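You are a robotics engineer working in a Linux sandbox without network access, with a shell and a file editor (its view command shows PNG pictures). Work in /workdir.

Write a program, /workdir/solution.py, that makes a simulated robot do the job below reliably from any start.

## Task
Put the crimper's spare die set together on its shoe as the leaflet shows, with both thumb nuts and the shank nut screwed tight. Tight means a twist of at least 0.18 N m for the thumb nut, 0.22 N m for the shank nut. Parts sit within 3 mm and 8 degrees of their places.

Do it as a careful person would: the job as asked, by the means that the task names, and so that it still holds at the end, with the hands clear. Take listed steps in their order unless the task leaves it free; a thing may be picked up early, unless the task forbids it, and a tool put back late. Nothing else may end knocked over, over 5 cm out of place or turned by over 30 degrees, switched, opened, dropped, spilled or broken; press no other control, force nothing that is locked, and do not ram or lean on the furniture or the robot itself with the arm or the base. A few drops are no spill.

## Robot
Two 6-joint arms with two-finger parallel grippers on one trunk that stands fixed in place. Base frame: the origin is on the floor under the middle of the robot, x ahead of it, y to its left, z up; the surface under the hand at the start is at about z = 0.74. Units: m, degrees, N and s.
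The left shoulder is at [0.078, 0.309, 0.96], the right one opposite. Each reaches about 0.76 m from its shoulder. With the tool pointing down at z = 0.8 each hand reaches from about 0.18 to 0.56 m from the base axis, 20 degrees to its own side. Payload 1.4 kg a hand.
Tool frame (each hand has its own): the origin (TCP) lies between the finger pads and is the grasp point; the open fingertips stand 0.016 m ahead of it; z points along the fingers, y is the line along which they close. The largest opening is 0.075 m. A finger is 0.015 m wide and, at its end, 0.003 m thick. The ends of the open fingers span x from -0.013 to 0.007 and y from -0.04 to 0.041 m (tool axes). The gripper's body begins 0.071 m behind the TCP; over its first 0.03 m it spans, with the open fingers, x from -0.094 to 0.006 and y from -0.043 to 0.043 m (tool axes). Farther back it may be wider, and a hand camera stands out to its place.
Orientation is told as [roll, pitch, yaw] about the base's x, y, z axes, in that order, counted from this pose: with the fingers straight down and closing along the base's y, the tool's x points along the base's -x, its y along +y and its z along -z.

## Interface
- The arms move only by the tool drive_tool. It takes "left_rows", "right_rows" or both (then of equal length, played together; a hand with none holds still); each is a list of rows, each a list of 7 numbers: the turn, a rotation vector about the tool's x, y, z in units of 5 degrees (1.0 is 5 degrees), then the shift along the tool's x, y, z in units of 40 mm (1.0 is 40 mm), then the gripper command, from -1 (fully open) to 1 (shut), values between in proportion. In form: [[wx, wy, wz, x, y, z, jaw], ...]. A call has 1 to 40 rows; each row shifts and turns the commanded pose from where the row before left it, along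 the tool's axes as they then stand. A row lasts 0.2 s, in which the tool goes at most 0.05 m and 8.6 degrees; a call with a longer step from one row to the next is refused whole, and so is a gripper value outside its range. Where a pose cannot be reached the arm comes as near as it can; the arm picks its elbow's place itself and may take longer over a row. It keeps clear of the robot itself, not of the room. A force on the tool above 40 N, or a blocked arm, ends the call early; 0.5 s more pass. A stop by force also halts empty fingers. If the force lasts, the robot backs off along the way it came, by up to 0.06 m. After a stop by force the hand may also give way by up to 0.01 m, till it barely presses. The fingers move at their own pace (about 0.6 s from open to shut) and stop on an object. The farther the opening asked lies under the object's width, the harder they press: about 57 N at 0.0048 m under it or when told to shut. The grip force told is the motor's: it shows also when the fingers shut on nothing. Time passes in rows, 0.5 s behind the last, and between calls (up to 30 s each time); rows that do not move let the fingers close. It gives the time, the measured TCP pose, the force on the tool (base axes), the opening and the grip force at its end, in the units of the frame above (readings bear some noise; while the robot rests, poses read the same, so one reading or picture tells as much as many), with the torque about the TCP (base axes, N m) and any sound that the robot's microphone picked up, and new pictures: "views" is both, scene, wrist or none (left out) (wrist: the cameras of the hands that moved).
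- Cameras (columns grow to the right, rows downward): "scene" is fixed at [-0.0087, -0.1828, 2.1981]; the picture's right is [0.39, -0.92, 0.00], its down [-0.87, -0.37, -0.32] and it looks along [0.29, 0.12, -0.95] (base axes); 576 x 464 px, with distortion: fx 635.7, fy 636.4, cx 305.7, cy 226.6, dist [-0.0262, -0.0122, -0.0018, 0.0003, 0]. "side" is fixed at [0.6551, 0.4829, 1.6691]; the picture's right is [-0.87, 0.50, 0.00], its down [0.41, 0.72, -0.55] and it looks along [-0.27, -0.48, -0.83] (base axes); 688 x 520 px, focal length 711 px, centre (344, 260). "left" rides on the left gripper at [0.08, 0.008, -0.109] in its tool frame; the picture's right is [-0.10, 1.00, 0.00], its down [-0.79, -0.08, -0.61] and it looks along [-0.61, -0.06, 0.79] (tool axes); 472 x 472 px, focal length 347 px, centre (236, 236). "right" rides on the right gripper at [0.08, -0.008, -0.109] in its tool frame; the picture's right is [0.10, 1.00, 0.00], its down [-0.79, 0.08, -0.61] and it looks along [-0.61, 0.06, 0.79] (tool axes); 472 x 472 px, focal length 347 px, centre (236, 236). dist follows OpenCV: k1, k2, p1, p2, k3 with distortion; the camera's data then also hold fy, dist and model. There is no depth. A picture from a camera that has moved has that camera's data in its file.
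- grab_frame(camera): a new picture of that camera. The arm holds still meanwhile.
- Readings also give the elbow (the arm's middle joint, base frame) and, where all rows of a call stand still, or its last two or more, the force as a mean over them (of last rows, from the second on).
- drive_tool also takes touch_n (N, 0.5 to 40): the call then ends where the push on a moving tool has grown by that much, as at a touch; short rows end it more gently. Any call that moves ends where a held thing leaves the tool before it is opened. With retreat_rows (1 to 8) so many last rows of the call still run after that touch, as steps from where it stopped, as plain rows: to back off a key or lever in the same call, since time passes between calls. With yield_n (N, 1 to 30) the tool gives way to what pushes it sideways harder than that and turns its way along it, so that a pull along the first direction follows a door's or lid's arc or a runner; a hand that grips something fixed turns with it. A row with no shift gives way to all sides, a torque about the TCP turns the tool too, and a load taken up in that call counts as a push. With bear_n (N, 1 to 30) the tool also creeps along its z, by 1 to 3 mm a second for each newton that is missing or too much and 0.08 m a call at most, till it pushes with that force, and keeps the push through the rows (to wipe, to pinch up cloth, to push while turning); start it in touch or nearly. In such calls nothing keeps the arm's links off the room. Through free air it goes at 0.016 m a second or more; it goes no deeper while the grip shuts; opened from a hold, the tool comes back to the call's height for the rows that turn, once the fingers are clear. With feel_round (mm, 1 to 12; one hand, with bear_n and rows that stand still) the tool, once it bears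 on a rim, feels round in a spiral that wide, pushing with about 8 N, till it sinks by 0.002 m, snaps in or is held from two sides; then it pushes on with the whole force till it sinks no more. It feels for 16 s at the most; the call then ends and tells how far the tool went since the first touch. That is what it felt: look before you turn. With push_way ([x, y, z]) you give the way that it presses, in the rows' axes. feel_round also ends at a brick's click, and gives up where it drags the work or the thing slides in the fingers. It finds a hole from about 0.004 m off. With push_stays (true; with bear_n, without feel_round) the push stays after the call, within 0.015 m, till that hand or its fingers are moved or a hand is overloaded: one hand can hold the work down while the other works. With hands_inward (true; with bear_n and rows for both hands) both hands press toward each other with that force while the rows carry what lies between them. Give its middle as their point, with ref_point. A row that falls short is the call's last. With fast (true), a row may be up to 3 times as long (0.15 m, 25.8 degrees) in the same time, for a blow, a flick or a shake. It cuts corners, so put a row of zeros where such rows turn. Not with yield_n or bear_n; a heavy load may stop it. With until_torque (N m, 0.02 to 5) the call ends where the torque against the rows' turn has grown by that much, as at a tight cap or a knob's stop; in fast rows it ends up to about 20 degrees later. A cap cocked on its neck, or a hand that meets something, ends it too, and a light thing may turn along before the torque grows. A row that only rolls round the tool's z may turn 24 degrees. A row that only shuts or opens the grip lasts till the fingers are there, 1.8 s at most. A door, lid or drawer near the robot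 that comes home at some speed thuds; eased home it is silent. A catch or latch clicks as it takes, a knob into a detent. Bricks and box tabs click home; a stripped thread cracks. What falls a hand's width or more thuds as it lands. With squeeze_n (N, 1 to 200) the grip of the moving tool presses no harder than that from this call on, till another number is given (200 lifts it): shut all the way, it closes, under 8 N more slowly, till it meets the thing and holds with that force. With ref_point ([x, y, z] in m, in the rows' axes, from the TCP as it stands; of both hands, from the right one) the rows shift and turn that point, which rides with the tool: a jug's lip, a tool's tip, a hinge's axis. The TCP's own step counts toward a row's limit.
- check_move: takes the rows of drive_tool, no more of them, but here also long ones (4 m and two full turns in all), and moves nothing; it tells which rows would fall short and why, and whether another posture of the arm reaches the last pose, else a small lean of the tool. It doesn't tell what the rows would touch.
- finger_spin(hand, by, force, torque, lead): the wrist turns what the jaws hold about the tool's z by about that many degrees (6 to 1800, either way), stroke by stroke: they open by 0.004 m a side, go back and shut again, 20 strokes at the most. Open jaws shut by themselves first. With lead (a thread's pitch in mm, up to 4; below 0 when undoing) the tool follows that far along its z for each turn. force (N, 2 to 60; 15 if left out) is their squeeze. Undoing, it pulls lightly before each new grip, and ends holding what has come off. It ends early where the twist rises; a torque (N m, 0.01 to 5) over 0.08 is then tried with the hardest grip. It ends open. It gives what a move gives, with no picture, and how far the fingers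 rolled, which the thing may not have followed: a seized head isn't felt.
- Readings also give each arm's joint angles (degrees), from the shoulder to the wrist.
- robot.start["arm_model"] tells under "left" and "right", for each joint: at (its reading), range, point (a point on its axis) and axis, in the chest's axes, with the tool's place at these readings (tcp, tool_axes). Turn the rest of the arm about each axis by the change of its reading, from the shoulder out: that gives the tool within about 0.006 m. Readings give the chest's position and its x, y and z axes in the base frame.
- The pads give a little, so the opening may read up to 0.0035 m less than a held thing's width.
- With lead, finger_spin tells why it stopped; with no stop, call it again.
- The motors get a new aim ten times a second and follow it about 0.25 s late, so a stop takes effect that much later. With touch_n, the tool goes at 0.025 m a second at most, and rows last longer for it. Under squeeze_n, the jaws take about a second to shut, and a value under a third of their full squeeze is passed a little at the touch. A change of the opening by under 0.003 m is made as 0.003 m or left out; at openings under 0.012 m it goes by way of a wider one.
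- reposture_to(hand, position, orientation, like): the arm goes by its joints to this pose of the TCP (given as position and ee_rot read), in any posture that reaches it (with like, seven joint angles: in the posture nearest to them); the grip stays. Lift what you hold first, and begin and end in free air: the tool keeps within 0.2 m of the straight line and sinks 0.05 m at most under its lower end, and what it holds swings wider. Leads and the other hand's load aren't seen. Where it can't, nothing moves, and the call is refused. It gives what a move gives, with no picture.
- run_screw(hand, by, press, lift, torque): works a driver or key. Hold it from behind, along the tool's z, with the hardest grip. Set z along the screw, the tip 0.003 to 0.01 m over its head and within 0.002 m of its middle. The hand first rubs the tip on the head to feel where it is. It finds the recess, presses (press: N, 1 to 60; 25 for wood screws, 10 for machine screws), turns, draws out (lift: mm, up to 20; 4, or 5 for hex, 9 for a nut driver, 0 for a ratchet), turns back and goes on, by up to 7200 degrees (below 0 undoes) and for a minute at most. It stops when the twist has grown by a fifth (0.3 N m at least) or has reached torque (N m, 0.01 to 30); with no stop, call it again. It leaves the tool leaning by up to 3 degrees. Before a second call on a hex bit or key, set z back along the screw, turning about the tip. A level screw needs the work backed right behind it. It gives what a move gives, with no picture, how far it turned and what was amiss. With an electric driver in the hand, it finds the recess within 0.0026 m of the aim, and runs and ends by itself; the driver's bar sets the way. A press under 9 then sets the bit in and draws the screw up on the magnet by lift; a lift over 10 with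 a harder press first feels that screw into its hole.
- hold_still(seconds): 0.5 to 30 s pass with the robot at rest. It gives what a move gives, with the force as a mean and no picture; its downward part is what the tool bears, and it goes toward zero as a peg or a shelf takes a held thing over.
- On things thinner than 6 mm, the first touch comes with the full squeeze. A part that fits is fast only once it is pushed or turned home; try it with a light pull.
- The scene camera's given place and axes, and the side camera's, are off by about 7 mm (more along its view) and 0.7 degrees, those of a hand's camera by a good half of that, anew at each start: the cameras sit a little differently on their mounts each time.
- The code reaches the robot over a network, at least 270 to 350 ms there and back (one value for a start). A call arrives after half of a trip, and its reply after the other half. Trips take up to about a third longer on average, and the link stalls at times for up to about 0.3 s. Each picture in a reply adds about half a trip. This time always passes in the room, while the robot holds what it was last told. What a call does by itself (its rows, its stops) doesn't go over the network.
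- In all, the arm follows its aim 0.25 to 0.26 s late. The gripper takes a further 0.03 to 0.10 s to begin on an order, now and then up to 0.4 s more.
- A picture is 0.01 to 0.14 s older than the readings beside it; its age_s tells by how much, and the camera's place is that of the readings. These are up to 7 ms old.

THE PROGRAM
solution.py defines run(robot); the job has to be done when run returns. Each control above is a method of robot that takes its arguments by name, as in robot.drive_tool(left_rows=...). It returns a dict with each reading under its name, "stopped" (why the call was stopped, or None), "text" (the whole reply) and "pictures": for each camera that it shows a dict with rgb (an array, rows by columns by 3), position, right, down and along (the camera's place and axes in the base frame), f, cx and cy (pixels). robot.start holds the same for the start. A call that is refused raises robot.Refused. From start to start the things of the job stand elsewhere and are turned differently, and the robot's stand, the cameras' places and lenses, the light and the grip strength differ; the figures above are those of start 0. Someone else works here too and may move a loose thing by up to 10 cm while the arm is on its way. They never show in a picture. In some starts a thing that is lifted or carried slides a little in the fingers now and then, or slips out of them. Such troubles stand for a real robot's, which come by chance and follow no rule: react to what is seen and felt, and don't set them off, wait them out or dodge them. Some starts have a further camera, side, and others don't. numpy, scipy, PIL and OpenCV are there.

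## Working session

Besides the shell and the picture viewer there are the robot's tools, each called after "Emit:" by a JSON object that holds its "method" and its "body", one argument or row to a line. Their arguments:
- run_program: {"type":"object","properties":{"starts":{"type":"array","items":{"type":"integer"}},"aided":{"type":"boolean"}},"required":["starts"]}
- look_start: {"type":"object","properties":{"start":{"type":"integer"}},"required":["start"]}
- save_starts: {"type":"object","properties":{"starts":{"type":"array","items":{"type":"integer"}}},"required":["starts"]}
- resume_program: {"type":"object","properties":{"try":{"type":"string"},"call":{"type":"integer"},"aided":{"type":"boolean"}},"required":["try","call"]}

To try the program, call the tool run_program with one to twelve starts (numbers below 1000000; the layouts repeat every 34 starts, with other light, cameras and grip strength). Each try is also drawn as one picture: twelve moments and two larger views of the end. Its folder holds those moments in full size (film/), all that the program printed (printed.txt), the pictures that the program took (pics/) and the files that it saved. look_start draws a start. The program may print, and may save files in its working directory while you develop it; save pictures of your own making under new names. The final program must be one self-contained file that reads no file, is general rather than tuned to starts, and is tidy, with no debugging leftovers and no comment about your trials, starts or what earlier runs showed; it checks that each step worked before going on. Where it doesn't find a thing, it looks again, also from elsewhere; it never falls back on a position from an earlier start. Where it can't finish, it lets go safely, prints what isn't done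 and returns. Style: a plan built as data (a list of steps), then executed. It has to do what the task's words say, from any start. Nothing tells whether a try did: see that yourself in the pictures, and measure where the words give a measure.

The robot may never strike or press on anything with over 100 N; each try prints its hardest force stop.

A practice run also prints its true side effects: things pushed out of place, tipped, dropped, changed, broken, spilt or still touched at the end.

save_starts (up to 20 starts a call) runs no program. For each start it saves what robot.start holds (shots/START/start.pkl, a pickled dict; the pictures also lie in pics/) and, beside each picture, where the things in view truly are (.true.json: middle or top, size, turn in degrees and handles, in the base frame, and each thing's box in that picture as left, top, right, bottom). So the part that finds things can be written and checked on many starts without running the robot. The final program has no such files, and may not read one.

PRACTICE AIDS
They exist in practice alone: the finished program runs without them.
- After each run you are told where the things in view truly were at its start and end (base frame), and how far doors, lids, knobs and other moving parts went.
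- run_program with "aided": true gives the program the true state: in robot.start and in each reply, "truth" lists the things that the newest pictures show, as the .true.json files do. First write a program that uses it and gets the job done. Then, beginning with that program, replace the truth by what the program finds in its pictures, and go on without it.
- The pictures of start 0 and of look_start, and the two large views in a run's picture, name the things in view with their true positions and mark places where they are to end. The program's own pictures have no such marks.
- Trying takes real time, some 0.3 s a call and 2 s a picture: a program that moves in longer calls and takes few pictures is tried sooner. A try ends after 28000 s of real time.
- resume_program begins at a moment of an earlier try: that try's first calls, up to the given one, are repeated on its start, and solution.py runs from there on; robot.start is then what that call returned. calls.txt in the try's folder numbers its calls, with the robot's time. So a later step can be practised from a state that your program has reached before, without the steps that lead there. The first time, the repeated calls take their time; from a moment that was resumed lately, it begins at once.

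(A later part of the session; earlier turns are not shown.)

Emit:
{"method": "run_program", "body": {
  "starts": [386,387,388,389,390,391,392,393,394,395,396,397]
}}

```text
start 386: the program ran to its end; ended at 2865 s after 1311 calls; force stops 0; side effects: none; picture: runs/050_start386/film.png
truly, at the start (base frame, m): die block middle [0.586, -0.236, 0.759], turned -152.0 degrees; die clamp middle [0.47, 0.105, 0.745], turned 167.0 degrees; guide pillar middle [0.67, 0.346, 0.794], turned -94.0 degrees; die spring middle [0.395, 0.156, 0.762], turned 149.0 degrees; die clamp middle [0.393, -0.235, 0.745], turned 101.0 degrees; guide pillar middle [0.663, 0.256, 0.794], turned -94.0 degrees; die spring middle [0.518, 0.344, 0.762], turned -132.0 degrees; strip stop pin middle [0.509, 0.15, 0.753], turned 122.0 degrees; punch plate middle [0.671, -0.082, 0.759], turned -109.0 degrees; curling punch middle [0.447, 0.01, 0.763], turned 177.0 degrees; thumb nut middle [0.473, 0.05, 0.747], turned -26.0 degrees; thumb nut middle [0.404, -0.159, 0.747], turned -86.0 degrees; shank nut middle [0.499, -0.103, 0.765], turned 78.0 degrees; die parts board middle [0.518, -0.177, 0.744], turned -95.0 degrees
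truly, at the end (base frame, m): die block middle [0.587, 0.07, 0.769], turned -90.0 degrees; die clamp middle [0.586, 0.101, 0.769], turned 90.0 degrees; guide pillar middle [0.587, -0.006, 0.79], turned -146.0 degrees; die spring middle [0.588, 0.146, 0.786], turned -164.0 degrees; die clamp middle [0.587, 0.039, 0.769], turned 89.0 degrees; guide pillar middle [0.588, 0.146, 0.79], turned -147.0 degrees; die spring middle [0.588, -0.006, 0.786], turned -158.0 degrees; strip stop pin middle [0.55, 0.07, 0.764], turned 91.0 degrees; punch plate middle [0.588, 0.07, 0.819], turned -91.0 degrees; curling punch middle [0.588, 0.07, 0.815], turned 161.0 degrees; thumb nut middle [0.587, 0.101, 0.781], turned -48.0 degrees; thumb nut middle [0.587, 0.039, 0.781], turned -48.0 degrees; shank nut middle [0.588, 0.07, 0.843], turned 157.0 degrees
done: die block in its pocket
done: clamp on the left stud
done: clamp on the right stud
thumb nut tight on the left stud: the fingers have come off the thumb nut
thumb nut tight on the left stud: the left arm stopped: stopped in row 3 (left hand): the held thing left the tool; the commanded pose is now the measured one
thumb nut tight on the left stud: the left arm stopped: stopped in row 3 (left hand): the held thing left the tool; the commanded pose is now the measured one
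thumb nut tight on the left stud: the left arm stopped: stopped in row 3 (left hand): the held thing left the tool; the commanded pose is now the measured one
done: thumb nut tight on the left stud
thumb nut tight on the right stud: the thumb nut is not where it was
done: thumb nut tight on the right stud
done: stop pin in the front hole
done: pillar in the left hole
done: pillar in the right hole
done: spring over the left pillar
done: spring over the right pillar
punch plate on the pillars: the punch plate has slipped
punch plate on the pillars: the punch plate has slipped
punch plate on the pillars: the punch plate has slipped
punch plate on the pillars: the punch plate has slipped
done: punch plate on the pillars
done: punch through the boss
done: shank nut tight on the boss

start 387: the program ran to its end; ended at 2071 s after 965 calls; force stops 0; side effects: none; picture: runs/050_start387/film.png
truly, at the start (base frame, m): die block middle [0.292, -0.31, 0.751], turned -156.0 degrees; die clamp middle [0.397, -0.151, 0.745], turned 171.0 degrees; guide pillar middle [0.444, 0.321, 0.794], turned -58.0 degrees; die spring middle [0.581, -0.115, 0.762], turned 155.0 degrees; die clamp middle [0.29, -0.162, 0.745], turned -1.0 degrees; guide pillar middle [0.492, 0.245, 0.794], turned -58.0 degrees; die spring middle [0.588, 0.019, 0.762], turned 113.0 degrees; strip stop pin middle [0.44, 0.125, 0.753], turned -87.0 degrees; punch plate middle [0.455, -0.459, 0.756], turned -129.0 degrees; curling punch middle [0.506, 0.279, 0.763], turned 110.0 degrees; thumb nut middle [0.349, 0.106, 0.747], turned 155.0 degrees; thumb nut middle [0.292, -0.366, 0.747], turned 12.0 degrees; shank nut middle [0.363, -0.277, 0.765], turned 157.0 degrees; pin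 holder middle [0.434, 0.262, 0.754], turned -58.0 degrees; die parts board middle [0.429, -0.307, 0.744], turned -99.0 degrees; plate rest middle [0.567, -0.295, 0.747], turned -90.0 degrees
truly, at the end (base frame, m): die block middle [0.487, -0.03, 0.769], turned -90.0 degrees; die clamp middle [0.487, 0.001, 0.769], turned -90.0 degrees; guide pillar middle [0.486, -0.106, 0.79], turned -53.0 degrees; die clamp middle [0.487, -0.061, 0.769], turned 90.0 degrees; guide pillar middle [0.488, 0.046, 0.79], turned -79.0 degrees; die spring middle [0.488, 0.046, 0.786], turned 119.0 degrees; strip stop pin middle [0.45, -0.03, 0.764], turned -57.0 degrees; punch plate middle [0.487, -0.03, 0.819], turned -91.0 degrees; curling punch middle [0.487, -0.03, 0.815], turned 80.0 degrees; thumb nut middle [0.487, -0.061, 0.781], turned -12.0 degrees; shank nut middle [0.487, -0.03, 0.843], turned 12.0 degrees
done: die block in its pocket
done: clamp on the left stud
done: clamp on the right stud
thumb nut tight on the left stud: the right arm stopped: stopped in row 6 (right hand): the held thing left the tool; the commanded pose is now the measured one
done: thumb nut tight on the left stud
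thumb nut tight on the right stud: the right arm stopped: stopped in row 5 (right hand): the held thing left the tool; the commanded pose is now the measured one
done: thumb nut tight on the right stud
done: stop pin in the front hole
done: pillar in the left hole
pillar in the right hole: the left arm stopped: stopped in row 5 (left hand): the held thing left the tool; the commanded pose is now the measured one
done: pillar in the right hole
done: spring over the left pillar
done: spring over the right pillar
done: punch plate on the pillars
done: punch through the boss
done: shank nut tight on the boss

start 388: the program ran to its end; ended at 2111 s after 933 calls; force stops 0; side effects: none; picture: runs/050_start388/film.png
truly, at the start (base frame, m): die block middle [0.314, -0.082, 0.751], turned -131.0 degrees; die clamp middle [0.532, 0.155, 0.745], turned 59.0 degrees; guide pillar middle [0.492, 0.325, 0.794], turned -90.0 degrees; die spring middle [0.766, 0.34, 0.762], turned 121.0 degrees; die clamp middle [0.351, -0.006, 0.745], turned 13.0 degrees; guide pillar middle [0.492, 0.235, 0.794], turned -90.0 degrees; die spring middle [0.576, 0.254, 0.762], turned -95.0 degrees; strip stop pin middle [0.366, 0.318, 0.753], turned 159.0 degrees; punch plate middle [0.644, -0.351, 0.76], turned 4.0 degrees; curling punch middle [0.303, 0.003, 0.763], turned -126.0 degrees; thumb nut middle [0.57, 0.053, 0.747], turned 130.0 degrees; thumb nut middle [0.38, -0.396, 0.747], turned -133.0 degrees; shank nut middle [0.589, -0.114, 0.757], turned 168.0 degrees; die parts board middle [0.422, -0.245, 0.744], turned -90.0 degrees; pin holder middle [0.452, 0.28, 0.754], turned -90.0 degrees; plate rest middle [0.564, -0.312, 0.747], turned -70.0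 degrees
truly, at the end (base frame, m): die block middle [0.487, 0.02, 0.769], turned -90.0 degrees; die clamp middle [0.486, 0.052, 0.769], turned -90.0 degrees; guide pillar middle [0.486, -0.056, 0.79], turned -87.0 degrees; die spring middle [0.486, -0.056, 0.786], turned 76.0 degrees; die clamp middle [0.486, -0.011, 0.769], turned 90.0 degrees; guide pillar middle [0.488, 0.096, 0.79], turned -57.0 degrees; die spring middle [0.488, 0.096, 0.786], turned -132.0 degrees; strip stop pin middle [0.45, 0.02, 0.764], turned -38.0 degrees; punch plate middle [0.487, 0.02, 0.819], turned 88.0 degrees; curling punch middle [0.487, 0.021, 0.815], turned -117.0 degrees; thumb nut middle [0.487, 0.051, 0.781], turned 85.0 degrees; thumb nut middle [0.487, -0.011, 0.781], turned 159.0 degrees; shank nut middle [0.487, 0.02, 0.843], turned 123.0 degrees
done: die block in its pocket
done: clamp on the left stud
done: clamp on the right stud
done: thumb nut tight on the left stud
done: thumb nut tight on the right stud
stop pin in the front hole: the stop pin is not where it was
done: stop pin in the front hole
done: pillar in the left hole
done: pillar in the right hole
done: spring over the left pillar
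done: spring over the right pillar
done: punch plate on the pillars
done: punch through the boss
done: shank nut tight on the boss

start 389: the program ran to its end; ended at 2318 s after 1012 calls; force stops 0; side effects: none; picture: runs/050_start389/film.png
truly, at the start (base frame, m): die block middle [0.48, -0.264, 0.759], turned 83.0 degrees; die clamp middle [0.431, 0.063, 0.745], turned 135.0 degrees; guide pillar middle [0.612, 0.377, 0.794], turned -60.0 degrees; die spring middle [0.678, 0.056, 0.762], turned 23.0 degrees; die clamp middle [0.711, -0.318, 0.745], turned -159.0 degrees; guide pillar middle [0.657, 0.299, 0.794], turned -60.0 degrees; die spring middle [0.393, 0.292, 0.762], turned -43.0 degrees; strip stop pin middle [0.414, 0.171, 0.753], turned 103.0 degrees; punch plate middle [0.498, -0.058, 0.756], turned -177.0 degrees; curling punch middle [0.48, 0.279, 0.763], turned 123.0 degrees; thumb nut middle [0.449, -0.159, 0.755], turned -4.0 degrees; thumb nut middle [0.395, -0.226, 0.747], turned -97.0 degrees; shank nut middle [0.412, -0.306, 0.757], turned -122.0 degrees; pin holder middle [0.6, 0.318, 0.754], turned -60.0 degrees
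truly, at the end (base frame, m): die block middle [0.587, 0.07, 0.769], turned 90.0 degrees; die clamp middle [0.587, 0.101, 0.769], turned 90.0 degrees; guide pillar middle [0.586, -0.006, 0.79], turned -85.0 degrees; die spring middle [0.588, 0.146, 0.786], turned -3.0 degrees; die clamp middle [0.587, 0.039, 0.769], turned 91.0 degrees; guide pillar middle [0.588, 0.146, 0.79], turned -79.0 degrees; die spring middle [0.586, -0.006, 0.786], turned -146.0 degrees; strip stop pin middle [0.55, 0.07, 0.764], turned 163.0 degrees; punch plate middle [0.587, 0.07, 0.819], turned -92.0 degrees; curling punch middle [0.587, 0.07, 0.815], turned 94.0 degrees; thumb nut middle [0.587, 0.101, 0.781], turned -26.0 degrees; thumb nut middle [0.587, 0.039, 0.781], turned -106.0 degrees; shank nut middle [0.587, 0.07, 0.843], turned -168.0 degrees
done: die block in its pocket
done: clamp on the left stud
done: clamp on the right stud
done: thumb nut tight on the left stud
done: thumb nut tight on the right stud
done: stop pin in the front hole
done: pillar in the left hole
done: pillar in the right hole
done: spring over the left pillar
done: spring over the right pillar
done: punch plate on the pillars
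done: punch through the boss
done: shank nut tight on the boss

start 390: the program ran to its end; ended at 2041 s after 940 calls; force stops 0; side effects: none; picture: runs/050_start390/film.png
truly, at the start (base frame, m): die block middle [0.285, -0.239, 0.751], turned -23.0 degrees; die clamp middle [0.311, -0.014, 0.745], turned -71.0 degrees; guide pillar middle [0.496, 0.254, 0.794], turned -92.0 degrees; die spring middle [0.345, 0.167, 0.762], turned 59.0 degrees; die clamp middle [0.332, -0.138, 0.745], turned -70.0 degrees; guide pillar middle [0.493, 0.164, 0.794], turned -92.0 degrees; die spring middle [0.519, 0.357, 0.762], turned 14.0 degrees; strip stop pin middle [0.549, 0.277, 0.753], turned 47.0 degrees; punch plate middle [0.568, -0.244, 0.764], turned -72.0 degrees; curling punch middle [0.42, 0.352, 0.763], turned -123.0 degrees; thumb nut middle [0.569, 0.059, 0.747], turned -67.0 degrees; thumb nut middle [0.466, -0.209, 0.755], turned -77.0 degrees; shank nut middle [0.326, -0.435, 0.757], turned 160.0 degrees; pin holder middle [0.455, 0.21, 0.754], turned -92.0 degrees; die parts board middle [0.405, -0.292, 0.744], turned -88.0 degrees; plate rest middle [0.581, -0.287, 0.747], turned -81.0 degrees
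truly, at the end (base frame, m): die block middle [0.487, -0.03, 0.769], turned 90.0 degrees; die clamp middle [0.488, 0.001, 0.769], turned -90.0 degrees; guide pillar middle [0.486, -0.106, 0.79], turned -123.0 degrees; die spring middle [0.488, 0.046, 0.786], turned -62.0 degrees; die clamp middle [0.487, -0.062, 0.769], turned -90.0 degrees; guide pillar middle [0.488, 0.046, 0.79], turned -101.0 degrees; die spring middle [0.486, -0.106, 0.786], turned -20.0 degrees; strip stop pin middle [0.45, -0.03, 0.764], turned 28.0 degrees; punch plate middle [0.487, -0.029, 0.819], turned 88.0 degrees; curling punch middle [0.487, -0.029, 0.815], turned -168.0 degrees; thumb nut middle [0.487, 0.001, 0.781], turned -116.0 degrees; thumb nut middle [0.487, -0.061, 0.781], turned -178.0 degrees; shank nut middle [0.487, -0.029, 0.843], turned 115.0 degrees
done: die block in its pocket
done: clamp on the left stud
done: clamp on the right stud
thumb nut tight on the left stud: the right arm stopped: stopped in row 3 (right hand): the held thing left the tool; the commanded pose is now the measured one
done: thumb nut tight on the left stud
done: thumb nut tight on the right stud
done: stop pin in the front hole
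done: pillar in the left hole
done: pillar in the right hole
done: spring over the left pillar
done: spring over the right pillar
done: punch plate on the pillars
done: punch through the boss
done: shank nut tight on the boss

start 391: the program ran to its end; ended at 2049 s after 904 calls; force stops 0; side effects: none; picture: runs/050_start391/film.png
truly, at the start (base frame, m): die block middle [0.457, -0.112, 0.756], turned 59.0 degrees; die clamp middle [0.269, -0.245, 0.753], turned -164.0 degrees; guide pillar middle [0.346, 0.288, 0.794], turned -88.0 degrees; die spring middle [0.515, 0.15, 0.762], turned -80.0 degrees; die clamp middle [0.668, -0.3, 0.745], turned -12.0 degrees; guide pillar middle [0.349, 0.198, 0.794], turned -88.0 degrees; die spring middle [0.452, 0.337, 0.762], turned 61.0 degrees; strip stop pin middle [0.241, 0.089, 0.753], turned 7.0 degrees; punch plate middle [0.52, -0.36, 0.75], turned -178.0 degrees; curling punch middle [0.409, 0.408, 0.763], turned 34.0 degrees; thumb nut middle [0.274, -0.07, 0.747], turned -164.0 degrees; thumb nut middle [0.429, -0.427, 0.747], turned 9.0 degrees; shank nut middle [0.327, 0.025, 0.757], turned 5.0 degrees; pin holder middle [0.308, 0.241, 0.754], turned -88.0 degrees; die parts board middle [0.329, -0.233, 0.744], turned -81.0 degrees; plate rest middle [0.517, -0.245, 0.747], turned -90.0 degrees
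truly, at the end (base frame, m): die block middle [0.437, 0.02, 0.769], turned 90.0 degrees; die clamp middle [0.437, 0.052, 0.769], turned -91.0 degrees; guide pillar middle [0.436, -0.056, 0.79], turned 135.0 degrees; die spring middle [0.438, 0.097, 0.786], turned -157.0 degrees; die clamp middle [0.436, -0.011, 0.769], turned 90.0 degrees; guide pillar middle [0.438, 0.096, 0.79], turned -102.0 degrees; die spring middle [0.436, -0.055, 0.786], turned 17.0 degrees; strip stop pin middle [0.4, 0.02, 0.764], turned 98.0 degrees; punch plate middle [0.437, 0.021, 0.819], turned -92.0 degrees; curling punch middle [0.437, 0.021, 0.815], turned 17.0 degrees; thumb nut middle [0.437, 0.051, 0.781], turned 165.0 degrees; thumb nut middle [0.437, -0.011, 0.781], turned 110.0 degrees; shank nut middle [0.437, 0.021, 0.843], turned 111.0 degrees; pin holder middle [0.308, 0.241, 0.754], turned -88.0 degrees
done: die block in its pocket
done: clamp on the left stud
done: clamp on the right stud
done: thumb nut tight on the left stud
done: thumb nut tight on the right stud
done: stop pin in the front hole
done: pillar in the left hole
done: pillar in the right hole
done: spring over the left pillar
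done: spring over the right pillar
done: punch plate on the pillars
done: punch through the boss
done: shank nut tight on the boss

start 392: the program ran to its end; ended at 2005 s after 919 calls; force stops 0; side effects: none; picture: runs/050_start392/film.png
truly, at the start (base frame, m): die block middle [0.279, -0.167, 0.756], turned 130.0 degrees; die clamp middle [0.303, -0.234, 0.753], turned -124.0 degrees; guide pillar middle [0.455, 0.339, 0.794], turned -107.0 degrees; die spring middle [0.537, 0.145, 0.762], turned -158.0 degrees; die clamp middle [0.532, -0.131, 0.745], turned -95.0 degrees; guide pillar middle [0.429, 0.253, 0.794], turned -107.0 degrees; die spring middle [0.537, -0.008, 0.762], turned -10.0 degrees; strip stop pin middle [0.598, 0.334, 0.753], turned 68.0 degrees; punch plate middle [0.604, -0.283, 0.754], turned 171.0 degrees; curling punch middle [0.287, 0.131, 0.763], turned 166.0 degrees; thumb nut middle [0.311, 0.009, 0.747], turned 110.0 degrees; thumb nut middle [0.293, -0.105, 0.747], turned 167.0 degrees; shank nut middle [0.236, -0.268, 0.757], turned -41.0 degrees; die parts board middle [0.369, -0.25, 0.744], turned -93.0 degrees; pin holder middle [0.404, 0.307, 0.754], turned -107.0 degrees; plate rest middle [0.538, -0.283, 0.747], turned -96.0 degrees
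truly, at the end (base frame, m): die block middle [0.437, 0.02, 0.769], turned -90.0 degrees; die clamp middle [0.436, -0.011, 0.769], turned -90.0 degrees; guide pillar middle [0.436, -0.055, 0.79], turned -147.0 degrees; die spring middle [0.438, 0.097, 0.786], turned 126.0 degrees; die clamp middle [0.437, 0.051, 0.769], turned -90.0 degrees; guide pillar middle [0.438, 0.097, 0.79], turned -136.0 degrees; die spring middle [0.436, -0.055, 0.786], turned -42.0 degrees; strip stop pin middle [0.4, 0.02, 0.764], turned 42.0 degrees; punch plate middle [0.437, 0.021, 0.819], turned -92.0 degrees; curling punch middle [0.436, 0.021, 0.815], turned 128.0 degrees; thumb nut middle [0.437, 0.051, 0.781], turned 61.0 degrees; thumb nut middle [0.437, -0.011, 0.781], turned -150.0 degrees; shank nut middle [0.437, 0.021, 0.843], turned 164.0 degrees; pin holder middle [0.403, 0.307, 0.754], turned -107.0 degrees
die block in its pocket: the left arm stopped: out of reach
done: die block in its pocket
done: clamp on the left stud
done: clamp on the right stud
done: thumb nut tight on the left stud
done: thumb nut tight on the right stud
done: stop pin in the front hole
done: pillar in the left hole
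done: pillar in the right hole
done: spring over the left pillar
done: spring over the right pillar
done: punch plate on the pillars
done: punch through the boss
done: shank nut tight on the boss

start 393: the program ran to its end; ended at 2071 s after 975 calls; force stops 0; side effects: none; picture: runs/050_start393/film.png
truly, at the start (base frame, m): die block middle [0.239, -0.137, 0.751], turned 97.0 degrees; die clamp middle [0.286, 0.056, 0.745], turned -54.0 degrees; guide pillar middle [0.424, 0.316, 0.794], turned -94.0 degrees; die spring middle [0.494, 0.209, 0.762], turned 44.0 degrees; die clamp middle [0.283, -0.316, 0.75], turned 29.0 degrees; guide pillar middle [0.418, 0.226, 0.794], turned -94.0 degrees; die spring middle [0.597, 0.397, 0.762], turned 67.0 degrees; strip stop pin middle [0.333, 0.054, 0.753], turned -161.0 degrees; punch plate middle [0.569, -0.273, 0.76], turned 19.0 degrees; curling punch middle [0.516, 0.31, 0.763], turned -86.0 degrees; thumb nut middle [0.324, 0.145, 0.747], turned -49.0 degrees; thumb nut middle [0.323, -0.023, 0.747], turned 174.0 degrees; shank nut middle [0.269, -0.043, 0.757], turned -17.0 degrees; pin holder middle [0.381, 0.274, 0.754], turned -94.0 degrees; die parts board middle [0.372, -0.245, 0.744], turned -90.0 degrees; plate rest middle [0.526, -0.256, 0.747], turned -88.0 degrees
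truly, at the end (base frame, m): die block middle [0.437, 0.021, 0.769], turned 90.0 degrees; die clamp middle [0.437, 0.052, 0.769], turned -90.0 degrees; guide pillar middle [0.436, -0.056, 0.79], turned -79.0 degrees; die spring middle [0.438, 0.097, 0.786], turned 12.0 degrees; die clamp middle [0.437, -0.011, 0.769], turned -90.0 degrees; guide pillar middle [0.438, 0.096, 0.79], turned -122.0 degrees; die spring middle [0.436, -0.056, 0.786], turned 3.0 degrees; strip stop pin middle [0.4, 0.02, 0.764], turned 166.0 degrees; punch plate middle [0.437, 0.02, 0.819], turned 88.0 degrees; curling punch middle [0.437, 0.02, 0.815], turned -144.0 degrees; thumb nut middle [0.437, -0.011, 0.781], turned -33.0 degrees; thumb nut middle [0.437, 0.051, 0.781], turned -68.0 degrees; shank nut middle [0.437, 0.02, 0.843], turned -77.0 degrees
done: die block in its pocket
done: clamp on the left stud
done: clamp on the right stud
done: thumb nut tight on the left stud
thumb nut tight on the right stud: the left arm stopped: stopped in row 5 (left hand): the held thing left the tool; the commanded pose is now the measured one
done: thumb nut tight on the right stud
done: stop pin in the front hole
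pillar in the left hole: the left arm stopped: stopped in row 5 (left hand): the held thing left the tool; the commanded pose is now the measured one
done: pillar in the left hole
done: pillar in the right hole
done: spring over the left pillar
done: spring over the right pillar
done: punch plate on the pillars
done: punch through the boss
done: shank nut tight on the boss

start 394: the program ran to its end; ended at 2280 s after 1093 calls; force stops 0; side effects: none; picture: runs/050_start394/film.png
truly, at the start (base frame, m): die block middle [0.349, -0.338, 0.751], turned -64.0 degrees; die clamp middle [0.404, -0.059, 0.745], turned 108.0 degrees; guide pillar middle [0.57, 0.239, 0.794], turned -108.0 degrees; die spring middle [0.378, 0.287, 0.762], turned 6.0 degrees; die clamp middle [0.445, -0.204, 0.753], turned 122.0 degrees; guide pillar middle [0.542, 0.154, 0.794], turned -108.0 degrees; die spring middle [0.71, 0.246, 0.762], turned 96.0 degrees; strip stop pin middle [0.428, 0.0, 0.753], turned -88.0 degrees; punch plate middle [0.617, -0.316, 0.764], turned -80.0 degrees; curling punch middle [0.37, 0.119, 0.763], turned -1.0 degrees; thumb nut middle [0.62, -0.023, 0.747], turned -74.0 degrees; thumb nut middle [0.362, -0.144, 0.747], turned -53.0 degrees; shank nut middle [0.404, -0.424, 0.757], turned 57.0 degrees; die parts board middle [0.469, -0.306, 0.744], turned -93.0 degrees; pin holder middle [0.518, 0.209, 0.754], turned -108.0 degrees
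truly, at the end (base frame, m): die block middle [0.537, -0.03, 0.769], turned -90.0 degrees; die clamp middle [0.536, 0.001, 0.769], turned 91.0 degrees; guide pillar middle [0.536, -0.106, 0.79], turned -147.0 degrees; die spring middle [0.536, -0.106, 0.786], turned -42.0 degrees; die clamp middle [0.537, -0.061, 0.769], turned -89.0 degrees; guide pillar middle [0.538, 0.046, 0.79], turned -124.0 degrees; die spring middle [0.538, 0.046, 0.786], turned 98.0 degrees; strip stop pin middle [0.5, -0.03, 0.764], turned -117.0 degrees; punch plate middle [0.537, -0.029, 0.819], turned -91.0 degrees; curling punch middle [0.537, -0.029, 0.815], turned -10.0 degrees; thumb nut middle [0.537, 0.001, 0.781], turned -36.0 degrees; thumb nut middle [0.537, -0.061, 0.781], turned 33.0 degrees; shank nut middle [0.537, -0.029, 0.843], turned 176.0 degrees
done: die block in its pocket
done: clamp on the left stud
done: clamp on the right stud
done: thumb nut tight on the left stud
done: thumb nut tight on the right stud
done: stop pin in the front hole
done: pillar in the left hole
done: pillar in the right hole
spring over the left pillar: the spring does not go in
done: spring over the left pillar
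done: spring over the right pillar
done: punch plate on the pillars
done: punch through the boss
done: shank nut tight on the boss

start 395: the program ran to its end; ended at 1936 s after 854 calls; force stops 0; side effects: none; picture: runs/050_start395/film.png
truly, at the start (base frame, m): die block middle [0.335, 0.166, 0.751], turned 141.0 degrees; die clamp middle [0.466, -0.348, 0.745], turned 105.0 degrees; guide pillar middle [0.442, 0.38, 0.794], turned -94.0 degrees; die spring middle [0.517, 0.32, 0.762], turned -75.0 degrees; die clamp middle [0.454, -0.233, 0.751], turned -70.0 degrees; guide pillar middle [0.436, 0.291, 0.794], turned -94.0 degrees; die spring middle [0.511, 0.487, 0.762], turned -9.0 degrees; strip stop pin middle [0.484, 0.447, 0.753], turned 133.0 degrees; punch plate middle [0.585, -0.173, 0.757], turned -151.0 degrees; curling punch middle [0.273, 0.216, 0.763], turned 148.0 degrees; thumb nut middle [0.281, 0.004, 0.747], turned -106.0 degrees; thumb nut middle [0.439, -0.043, 0.755], turned 173.0 degrees; shank nut middle [0.361, -0.119, 0.765], turned 81.0 degrees; pin holder middle [0.399, 0.338, 0.754], turned -94.0 degrees; die parts board middle [0.372, -0.145, 0.744], turned -90.0 degrees; plate rest middle [0.521, -0.118, 0.747], turned -96.0 degrees
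truly, at the end (base frame, m): die block middle [0.437, 0.12, 0.769], turned 90.0 degrees; die clamp middle [0.436, 0.089, 0.769], turned -90.0 degrees; guide pillar middle [0.436, 0.044, 0.79], turned -132.0 degrees; die spring middle [0.438, 0.196, 0.786], turned -163.0 degrees; die clamp middle [0.437, 0.151, 0.769], turned 90.0 degrees; guide pillar middle [0.438, 0.196, 0.79], turned -102.0 degrees; die spring middle [0.436, 0.044, 0.786], turned -113.0 degrees; strip stop pin middle [0.4, 0.12, 0.764], turned 57.0 degrees; punch plate middle [0.437, 0.12, 0.819], turned -92.0 degrees; curling punch middle [0.437, 0.12, 0.815], turned 73.0 degrees; thumb nut middle [0.437, 0.089, 0.781], turned -148.0 degrees; thumb nut middle [0.437, 0.151, 0.781], turned 141.0 degrees; shank nut middle [0.437, 0.12, 0.843], turned -125.0 degrees; pin holder middle [0.399, 0.338, 0.754], turned -94.0 degrees
done: die block in its pocket
done: clamp on the left stud
done: clamp on the right stud
done: thumb nut tight on the left stud
done: thumb nut tight on the right stud
done: stop pin in the front hole
done: pillar in the left hole
done: pillar in the right hole
done: spring over the left pillar
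done: spring over the right pillar
done: punch plate on the pillars
done: punch through the boss
done: shank nut tight on the boss

start 396: the program ran to its end; ended at 1975 s after 931 calls; force stops 0; side effects: none; picture: runs/050_start396/film.png
truly, at the start (base frame, m): die block middle [0.416, 0.094, 0.751], turned 3.0 degrees; die clamp middle [0.466, -0.365, 0.745], turned 42.0 degrees; guide pillar middle [0.541, 0.366, 0.794], turned -89.0 degrees; die spring middle [0.398, 0.23, 0.762], turned -70.0 degrees; die clamp middle [0.409, 0.033, 0.745], turned -48.0 degrees; guide pillar middle [0.543, 0.276, 0.794], turned -89.0 degrees; die spring middle [0.452, 0.181, 0.762], turned 137.0 degrees; strip stop pin middle [0.383, 0.372, 0.753], turned -8.0 degrees; punch plate middle [0.623, -0.111, 0.764], turned -84.0 degrees; curling punch middle [0.417, 0.507, 0.763], turned 95.0 degrees; thumb nut middle [0.611, 0.055, 0.747], turned -175.0 degrees; thumb nut middle [0.448, -0.037, 0.747], turned 40.0 degrees; shank nut middle [0.421, -0.251, 0.765], turned 105.0 degrees; pin holder middle [0.502, 0.32, 0.754], turned -89.0 degrees; die parts board middle [0.472, -0.195, 0.744], turned -90.0 degrees; plate rest middle [0.623, -0.111, 0.747], turned -84.0 degrees
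truly, at the end (base frame, m): die block middle [0.537, 0.071, 0.769], turned 90.0 degrees; die clamp middle [0.537, 0.039, 0.769], turned 90.0 degrees; guide pillar middle [0.536, -0.006, 0.79], turned -126.0 degrees; die spring middle [0.536, -0.006, 0.786], turned -24.0 degrees; die clamp middle [0.536, 0.102, 0.769], turned 90.0 degrees; guide pillar middle [0.537, 0.146, 0.79], turned -101.0 degrees; die spring middle [0.536, 0.147, 0.786], turned 107.0 degrees; strip stop pin middle [0.5, 0.071, 0.764], turned -21.0 degrees; punch plate middle [0.536, 0.071, 0.819], turned -91.0 degrees; curling punch middle [0.536, 0.071, 0.815], turned 23.0 degrees; thumb nut middle [0.537, 0.101, 0.781], turned 137.0 degrees; thumb nut middle [0.537, 0.039, 0.781], turned 5.0 degrees; shank nut middle [0.536, 0.071, 0.843], turned -179.0 degrees
done: die block in its pocket
done: clamp on the left stud
done: clamp on the right stud
done: thumb nut tight on the left stud
done: thumb nut tight on the right stud
done: stop pin in the front hole
done: pillar in the left hole
done: pillar in the right hole
done: spring over the left pillar
done: spring over the right pillar
done: punch plate on the pillars
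done: punch through the boss
done: shank nut tight on the boss

start 397: the program ran to its end; ended at 2037 s after 922 calls; force stops 0; side effects: none; picture: runs/050_start397/film.png
truly, at the start (base frame, m): die block middle [0.461, -0.388, 0.751], turned -23.0 degrees; die clamp middle [0.552, -0.415, 0.745], turned 154.0 degrees; guide pillar middle [0.388, 0.326, 0.794], turned -74.0 degrees; die spring middle [0.383, 0.131, 0.762], turned -47.0 degrees; die clamp middle [0.299, -0.142, 0.745], turned 33.0 degrees; guide pillar middle [0.412, 0.24, 0.794], turned -74.0 degrees; die spring middle [0.511, 0.355, 0.762], turned -47.0 degrees; strip stop pin middle [0.506, 0.139, 0.753], turned 50.0 degrees; punch plate middle [0.339, -0.374, 0.755], turned -72.0 degrees; curling punch middle [0.527, 0.255, 0.763], turned -49.0 degrees; thumb nut middle [0.346, 0.045, 0.747], turned -61.0 degrees; thumb nut middle [0.359, -0.04, 0.747], turned 51.0 degrees; shank nut middle [0.366, -0.175, 0.765], turned 54.0 degrees; pin holder middle [0.361, 0.272, 0.754], turned -74.0 degrees; die parts board middle [0.422, -0.245, 0.744], turned -90.0 degrees; plate rest middle [0.567, -0.245, 0.747], turned -90.0 degrees
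truly, at the end (base frame, m): die block middle [0.487, 0.02, 0.769], turned -90.0 degrees; die clamp middle [0.487, -0.011, 0.769], turned -90.0 degrees; guide pillar middle [0.487, -0.056, 0.79], turned -47.0 degrees; die spring middle [0.488, 0.096, 0.786], turned -142.0 degrees; die clamp middle [0.487, 0.051, 0.769], turned 90.0 degrees; guide pillar middle [0.488, 0.096, 0.79], turned -80.0 degrees; die spring middle [0.487, -0.056, 0.786], turned -92.0 degrees; strip stop pin middle [0.45, 0.02, 0.764], turned 134.0 degrees; punch plate middle [0.488, 0.02, 0.819], turned 89.0 degrees; curling punch middle [0.488, 0.02, 0.815], turned -168.0 degrees; thumb nut middle [0.487, 0.051, 0.781], turned -110.0 degrees; thumb nut middle [0.487, -0.011, 0.781], turned 18.0 degrees; shank nut middle [0.488, 0.02, 0.843], turned -153.0 degrees; pin holder middle [0.361, 0.272, 0.754], turned -74.0 degrees
done: die block in its pocket
done: clamp on the left stud
done: clamp on the right stud
done: thumb nut tight on the left stud
done: thumb nut tight on the right stud
done: stop pin in the front hole
done: pillar in the left hole
done: pillar in the right hole
done: spring over the left pillar
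done: spring over the right pillar
done: punch plate on the pillars
done: punch through the boss
shank nut tight on the boss: the right arm stopped: stopped in row 3 (right hand): the arm was blocked; the commanded pose is now the measured one
done: shank nut tight on the boss
```

```bash
cd /workdir; cp solution.py tmp/solution_tidy_050.py; cp -r parts tmp/parts_050; ls runs/050_start386 runs/050_start386/film; ls runs/050_start386/pics | wc -l; head -20 runs/050_start386/calls.txt; cat tmp/mv.py
```

```text
runs/050_start386:
calls.txt
film
film.png
pics
printed.txt
solution.py

runs/050_start386/film:
00_0s.png
01_62s.png
02_166s.png
03_240s.png
04_450s.png
05_697s.png
06_1060s.png
07_1324s.png
08_1634s.png
09_1909s.png
10_2357s.png
11_2865s.png
462
1 0.9 s reposture_to
2 4.5 s drive_tool
3 5.5 s reposture_to
4 9.1 s drive_tool
5 9.4 s grab_frame
6 26.6 s drive_tool
7 26.9 s grab_frame
8 31.0 s drive_tool
9 31.4 s grab_frame
10 38.0 s drive_tool
11 44.7 s drive_tool
12 45.1 s grab_frame
13 48.2 s drive_tool
14 48.6 s grab_frame
15 56.4 s drive_tool
16 56.7 s grab_frame
17 62.1 s drive_tool
18 62.4 s grab_frame
19 66.3 s drive_tool
20 66.7 s grab_frame
"""first against last film frame: what moved shows in colour"""
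import sys,glob,cv2,numpy as np
ims=[]
for run in sys.argv[1:]:
  for d in sorted(glob.glob('/workdir/runs/%s_start*'%run)):
    fs=sorted(glob.glob(d+'/film/*.png')); a,b=cv2.imread(fs[0]),cv2.imread(fs[-1])
    cols=np.where(a.max(axis=(0,2))>20)[0]; a,b=a[:,cols[0]:cols[-1]],b[:,cols[0]:cols[-1]]
    g=lambda x: cv2.cvtColor(x,cv2.COLOR_BGR2GRAY).astype(np.float32)
    A,B=g(a),g(b)
    im=np.clip(np.dstack([B,B,A])*1.2,0,255).astype(np.uint8); im=cv2.resize(im,(310,250),interpolation=cv2.INTER_AREA); cv2.putText(im,d.split('start')[1],(4,20),0,.7,(0,255,255),2); ims.append(im)
n=6; ims+=[ims[0]*0]*(-len(ims)%n)
cv2.imwrite('/workdir/tmp/m.png',np.vstack([np.hstack(ims[i:i+n]) for i in range(0,len(ims),n)]))
```

View /workdir/runs/050_start387/film.png

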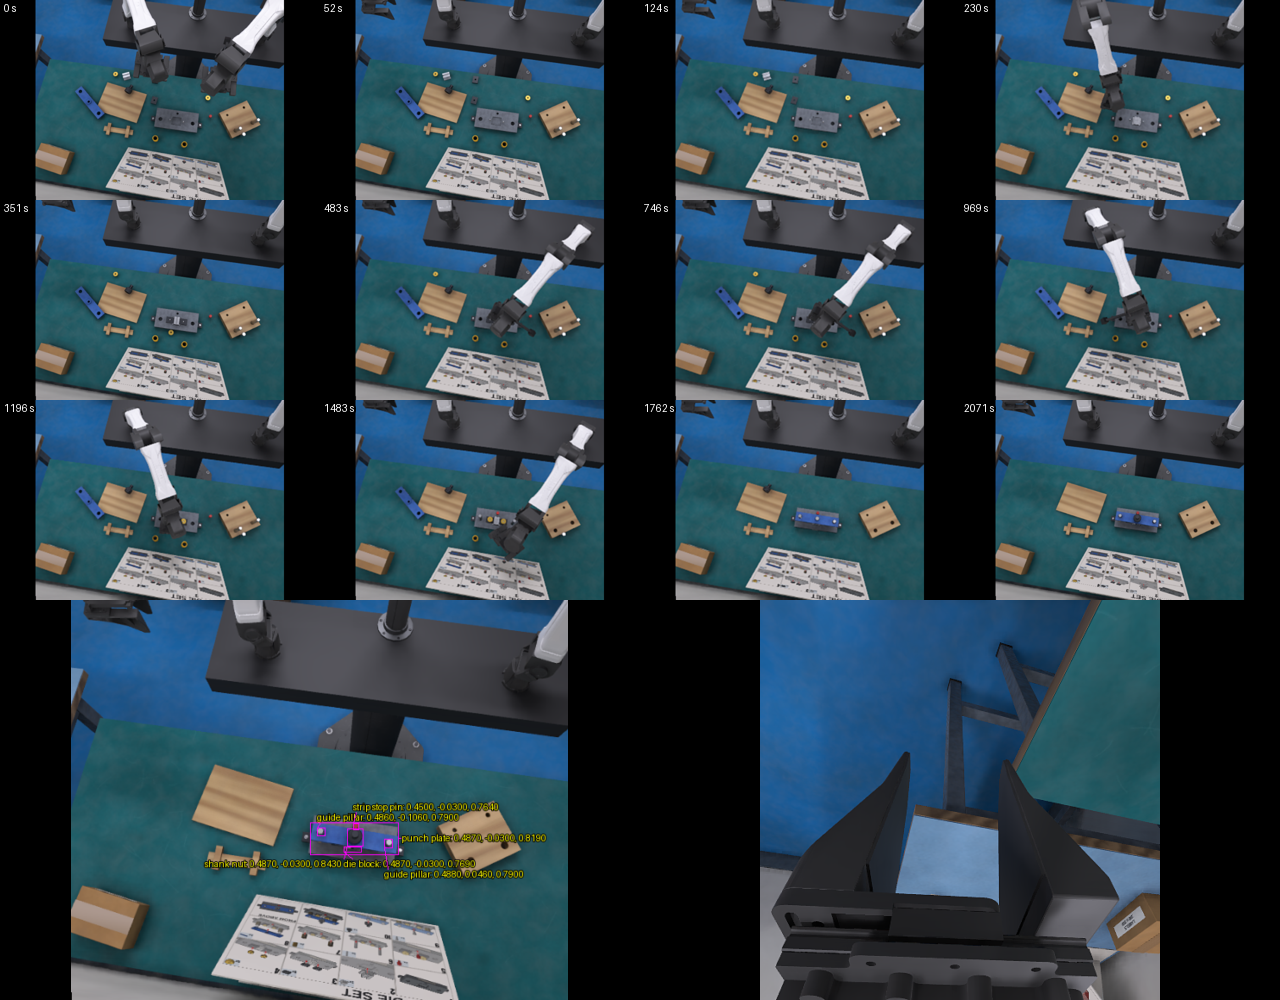

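```bash
cd /workdir && ls runs/050_start386/pics | head -6; cat > tmp/tp.py <<'E'
"""montage of a run's own pictures: run_start first last [step]"""
import sys,glob,cv2,numpy as np
d='/workdir/runs/%s_start%s/pics/'%tuple(sys.argv[1].split('_')); fs=sorted(glob.glob(d+'*.png')+glob.glob(d+'*.jpg'))
a,b=int(sys.argv[2]),int(sys.argv[3]); st=int(sys.argv[4]) if len(sys.argv)>4 else 1
ims=[]
for f in fs[a:b or None:st]:
    im=cv2.imread(f); im=im if 'scene' in f else im[::-1,::-1]
    im=cv2.resize(im,(260,260),interpolation=cv2.INTER_AREA); cv2.putText(im,f.split('/')[-1][:-4],(4,16),0,.5,(0,255,255),1); ims.append(im)
n=6; ims+=[ims[0]*0]*(-len(ims)%n)
cv2.imwrite('/workdir/tmp/m.png',np.vstack([np.hstack(ims[i:i+n]) for i in range(0,len(ims),n)]))
E
python tmp/tp.py 050_386 140 0 3; cat runs/050_start386/pics/$(ls runs/050_start386/pics | grep json | tail -1) | head -c 600
```

```text
000_left.json
000_left.png
000_right.json
000_right.png
000_scene.json
000_scene.png
{"position": [0.564, -0.1752, 0.7972], "right": [-0.6814, 0.7169, -0.1472], "down": [-0.0778, 0.129, 0.9886], "along": [0.7278, 0.6851, -0.0321], "f": 347.0, "cx": 236.0, "cy": 236.0, "age_s": 0.026}
```

View /workdir/tmp/m.png

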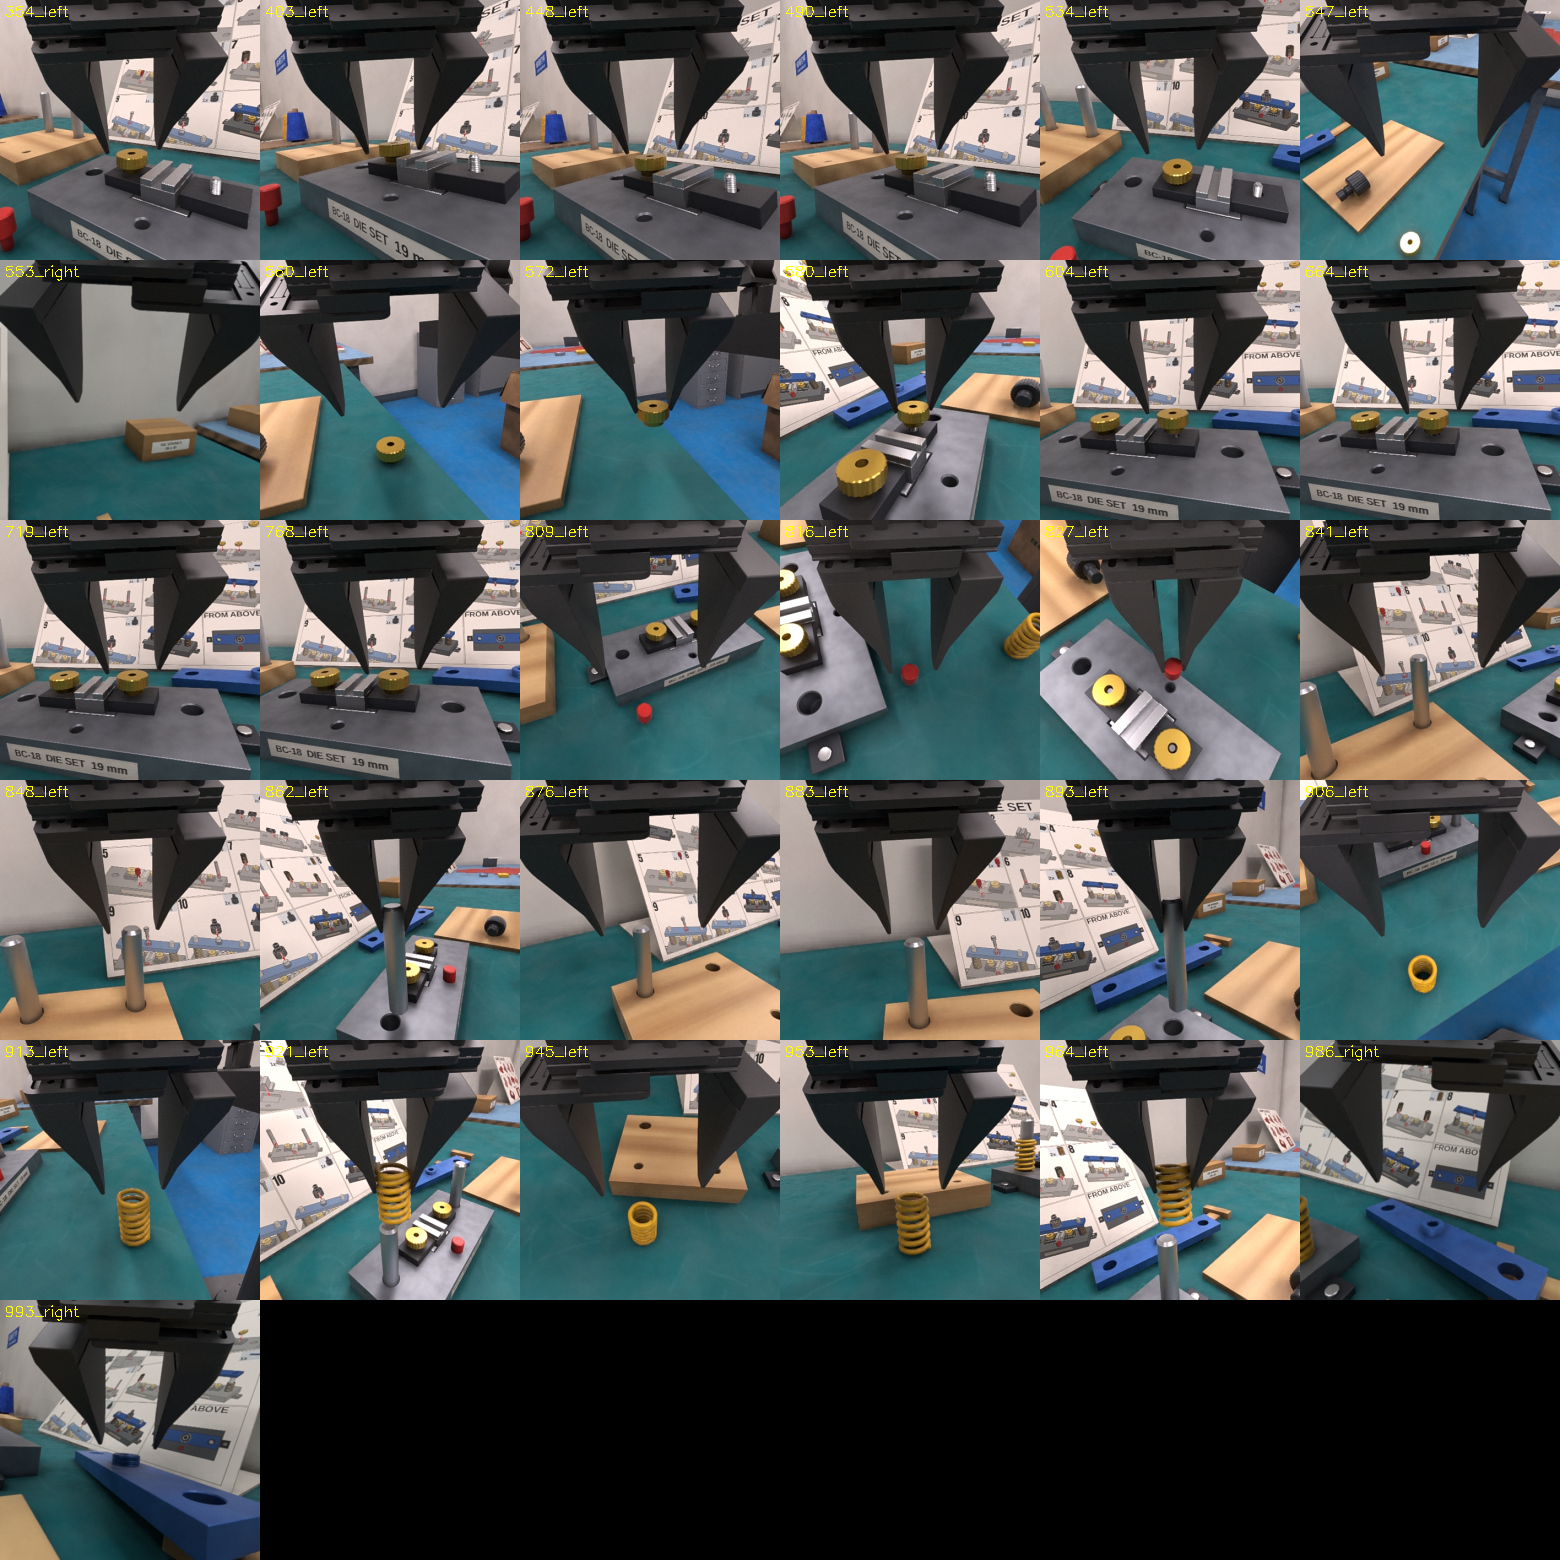

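```bash
cd /workdir && cat > tmp/tp.py <<'E'
"""montage of a run's own pictures: run_start first_call last_call [step] [size]"""
import sys,glob,cv2,numpy as np
num=lambda f:int(f.split('/')[-1].split('_')[0])
d='/workdir/runs/%s_start%s/pics/'%tuple(sys.argv[1].split('_')); fs=sorted(glob.glob(d+'*.png'),key=num)
a,b=int(sys.argv[2]),int(sys.argv[3]); st=int(sys.argv[4]) if len(sys.argv)>4 else 1; S=int(sys.argv[5]) if len(sys.argv)>5 else 220
ims=[]
for f in [f for f in fs if a<=num(f)<=b][::st]:
    im=cv2.imread(f); im=im if 'scene' in f else im[::-1,::-1]
    im=cv2.resize(im,(S,S),interpolation=cv2.INTER_AREA); cv2.putText(im,f.split('/')[-1][:-4],(4,16),0,.5,(0,255,255),1); ims.append(im)
n=1560//S; ims+=[ims[0]*0]*(-len(ims)%n)
cv2.imwrite('/workdir/tmp/m.png',np.vstack([np.hstack(ims[i:i+n]) for i in range(0,len(ims),n)]))
E
python tmp/tp.py 050_386 986 1130 1
```

```text
(no output)
```

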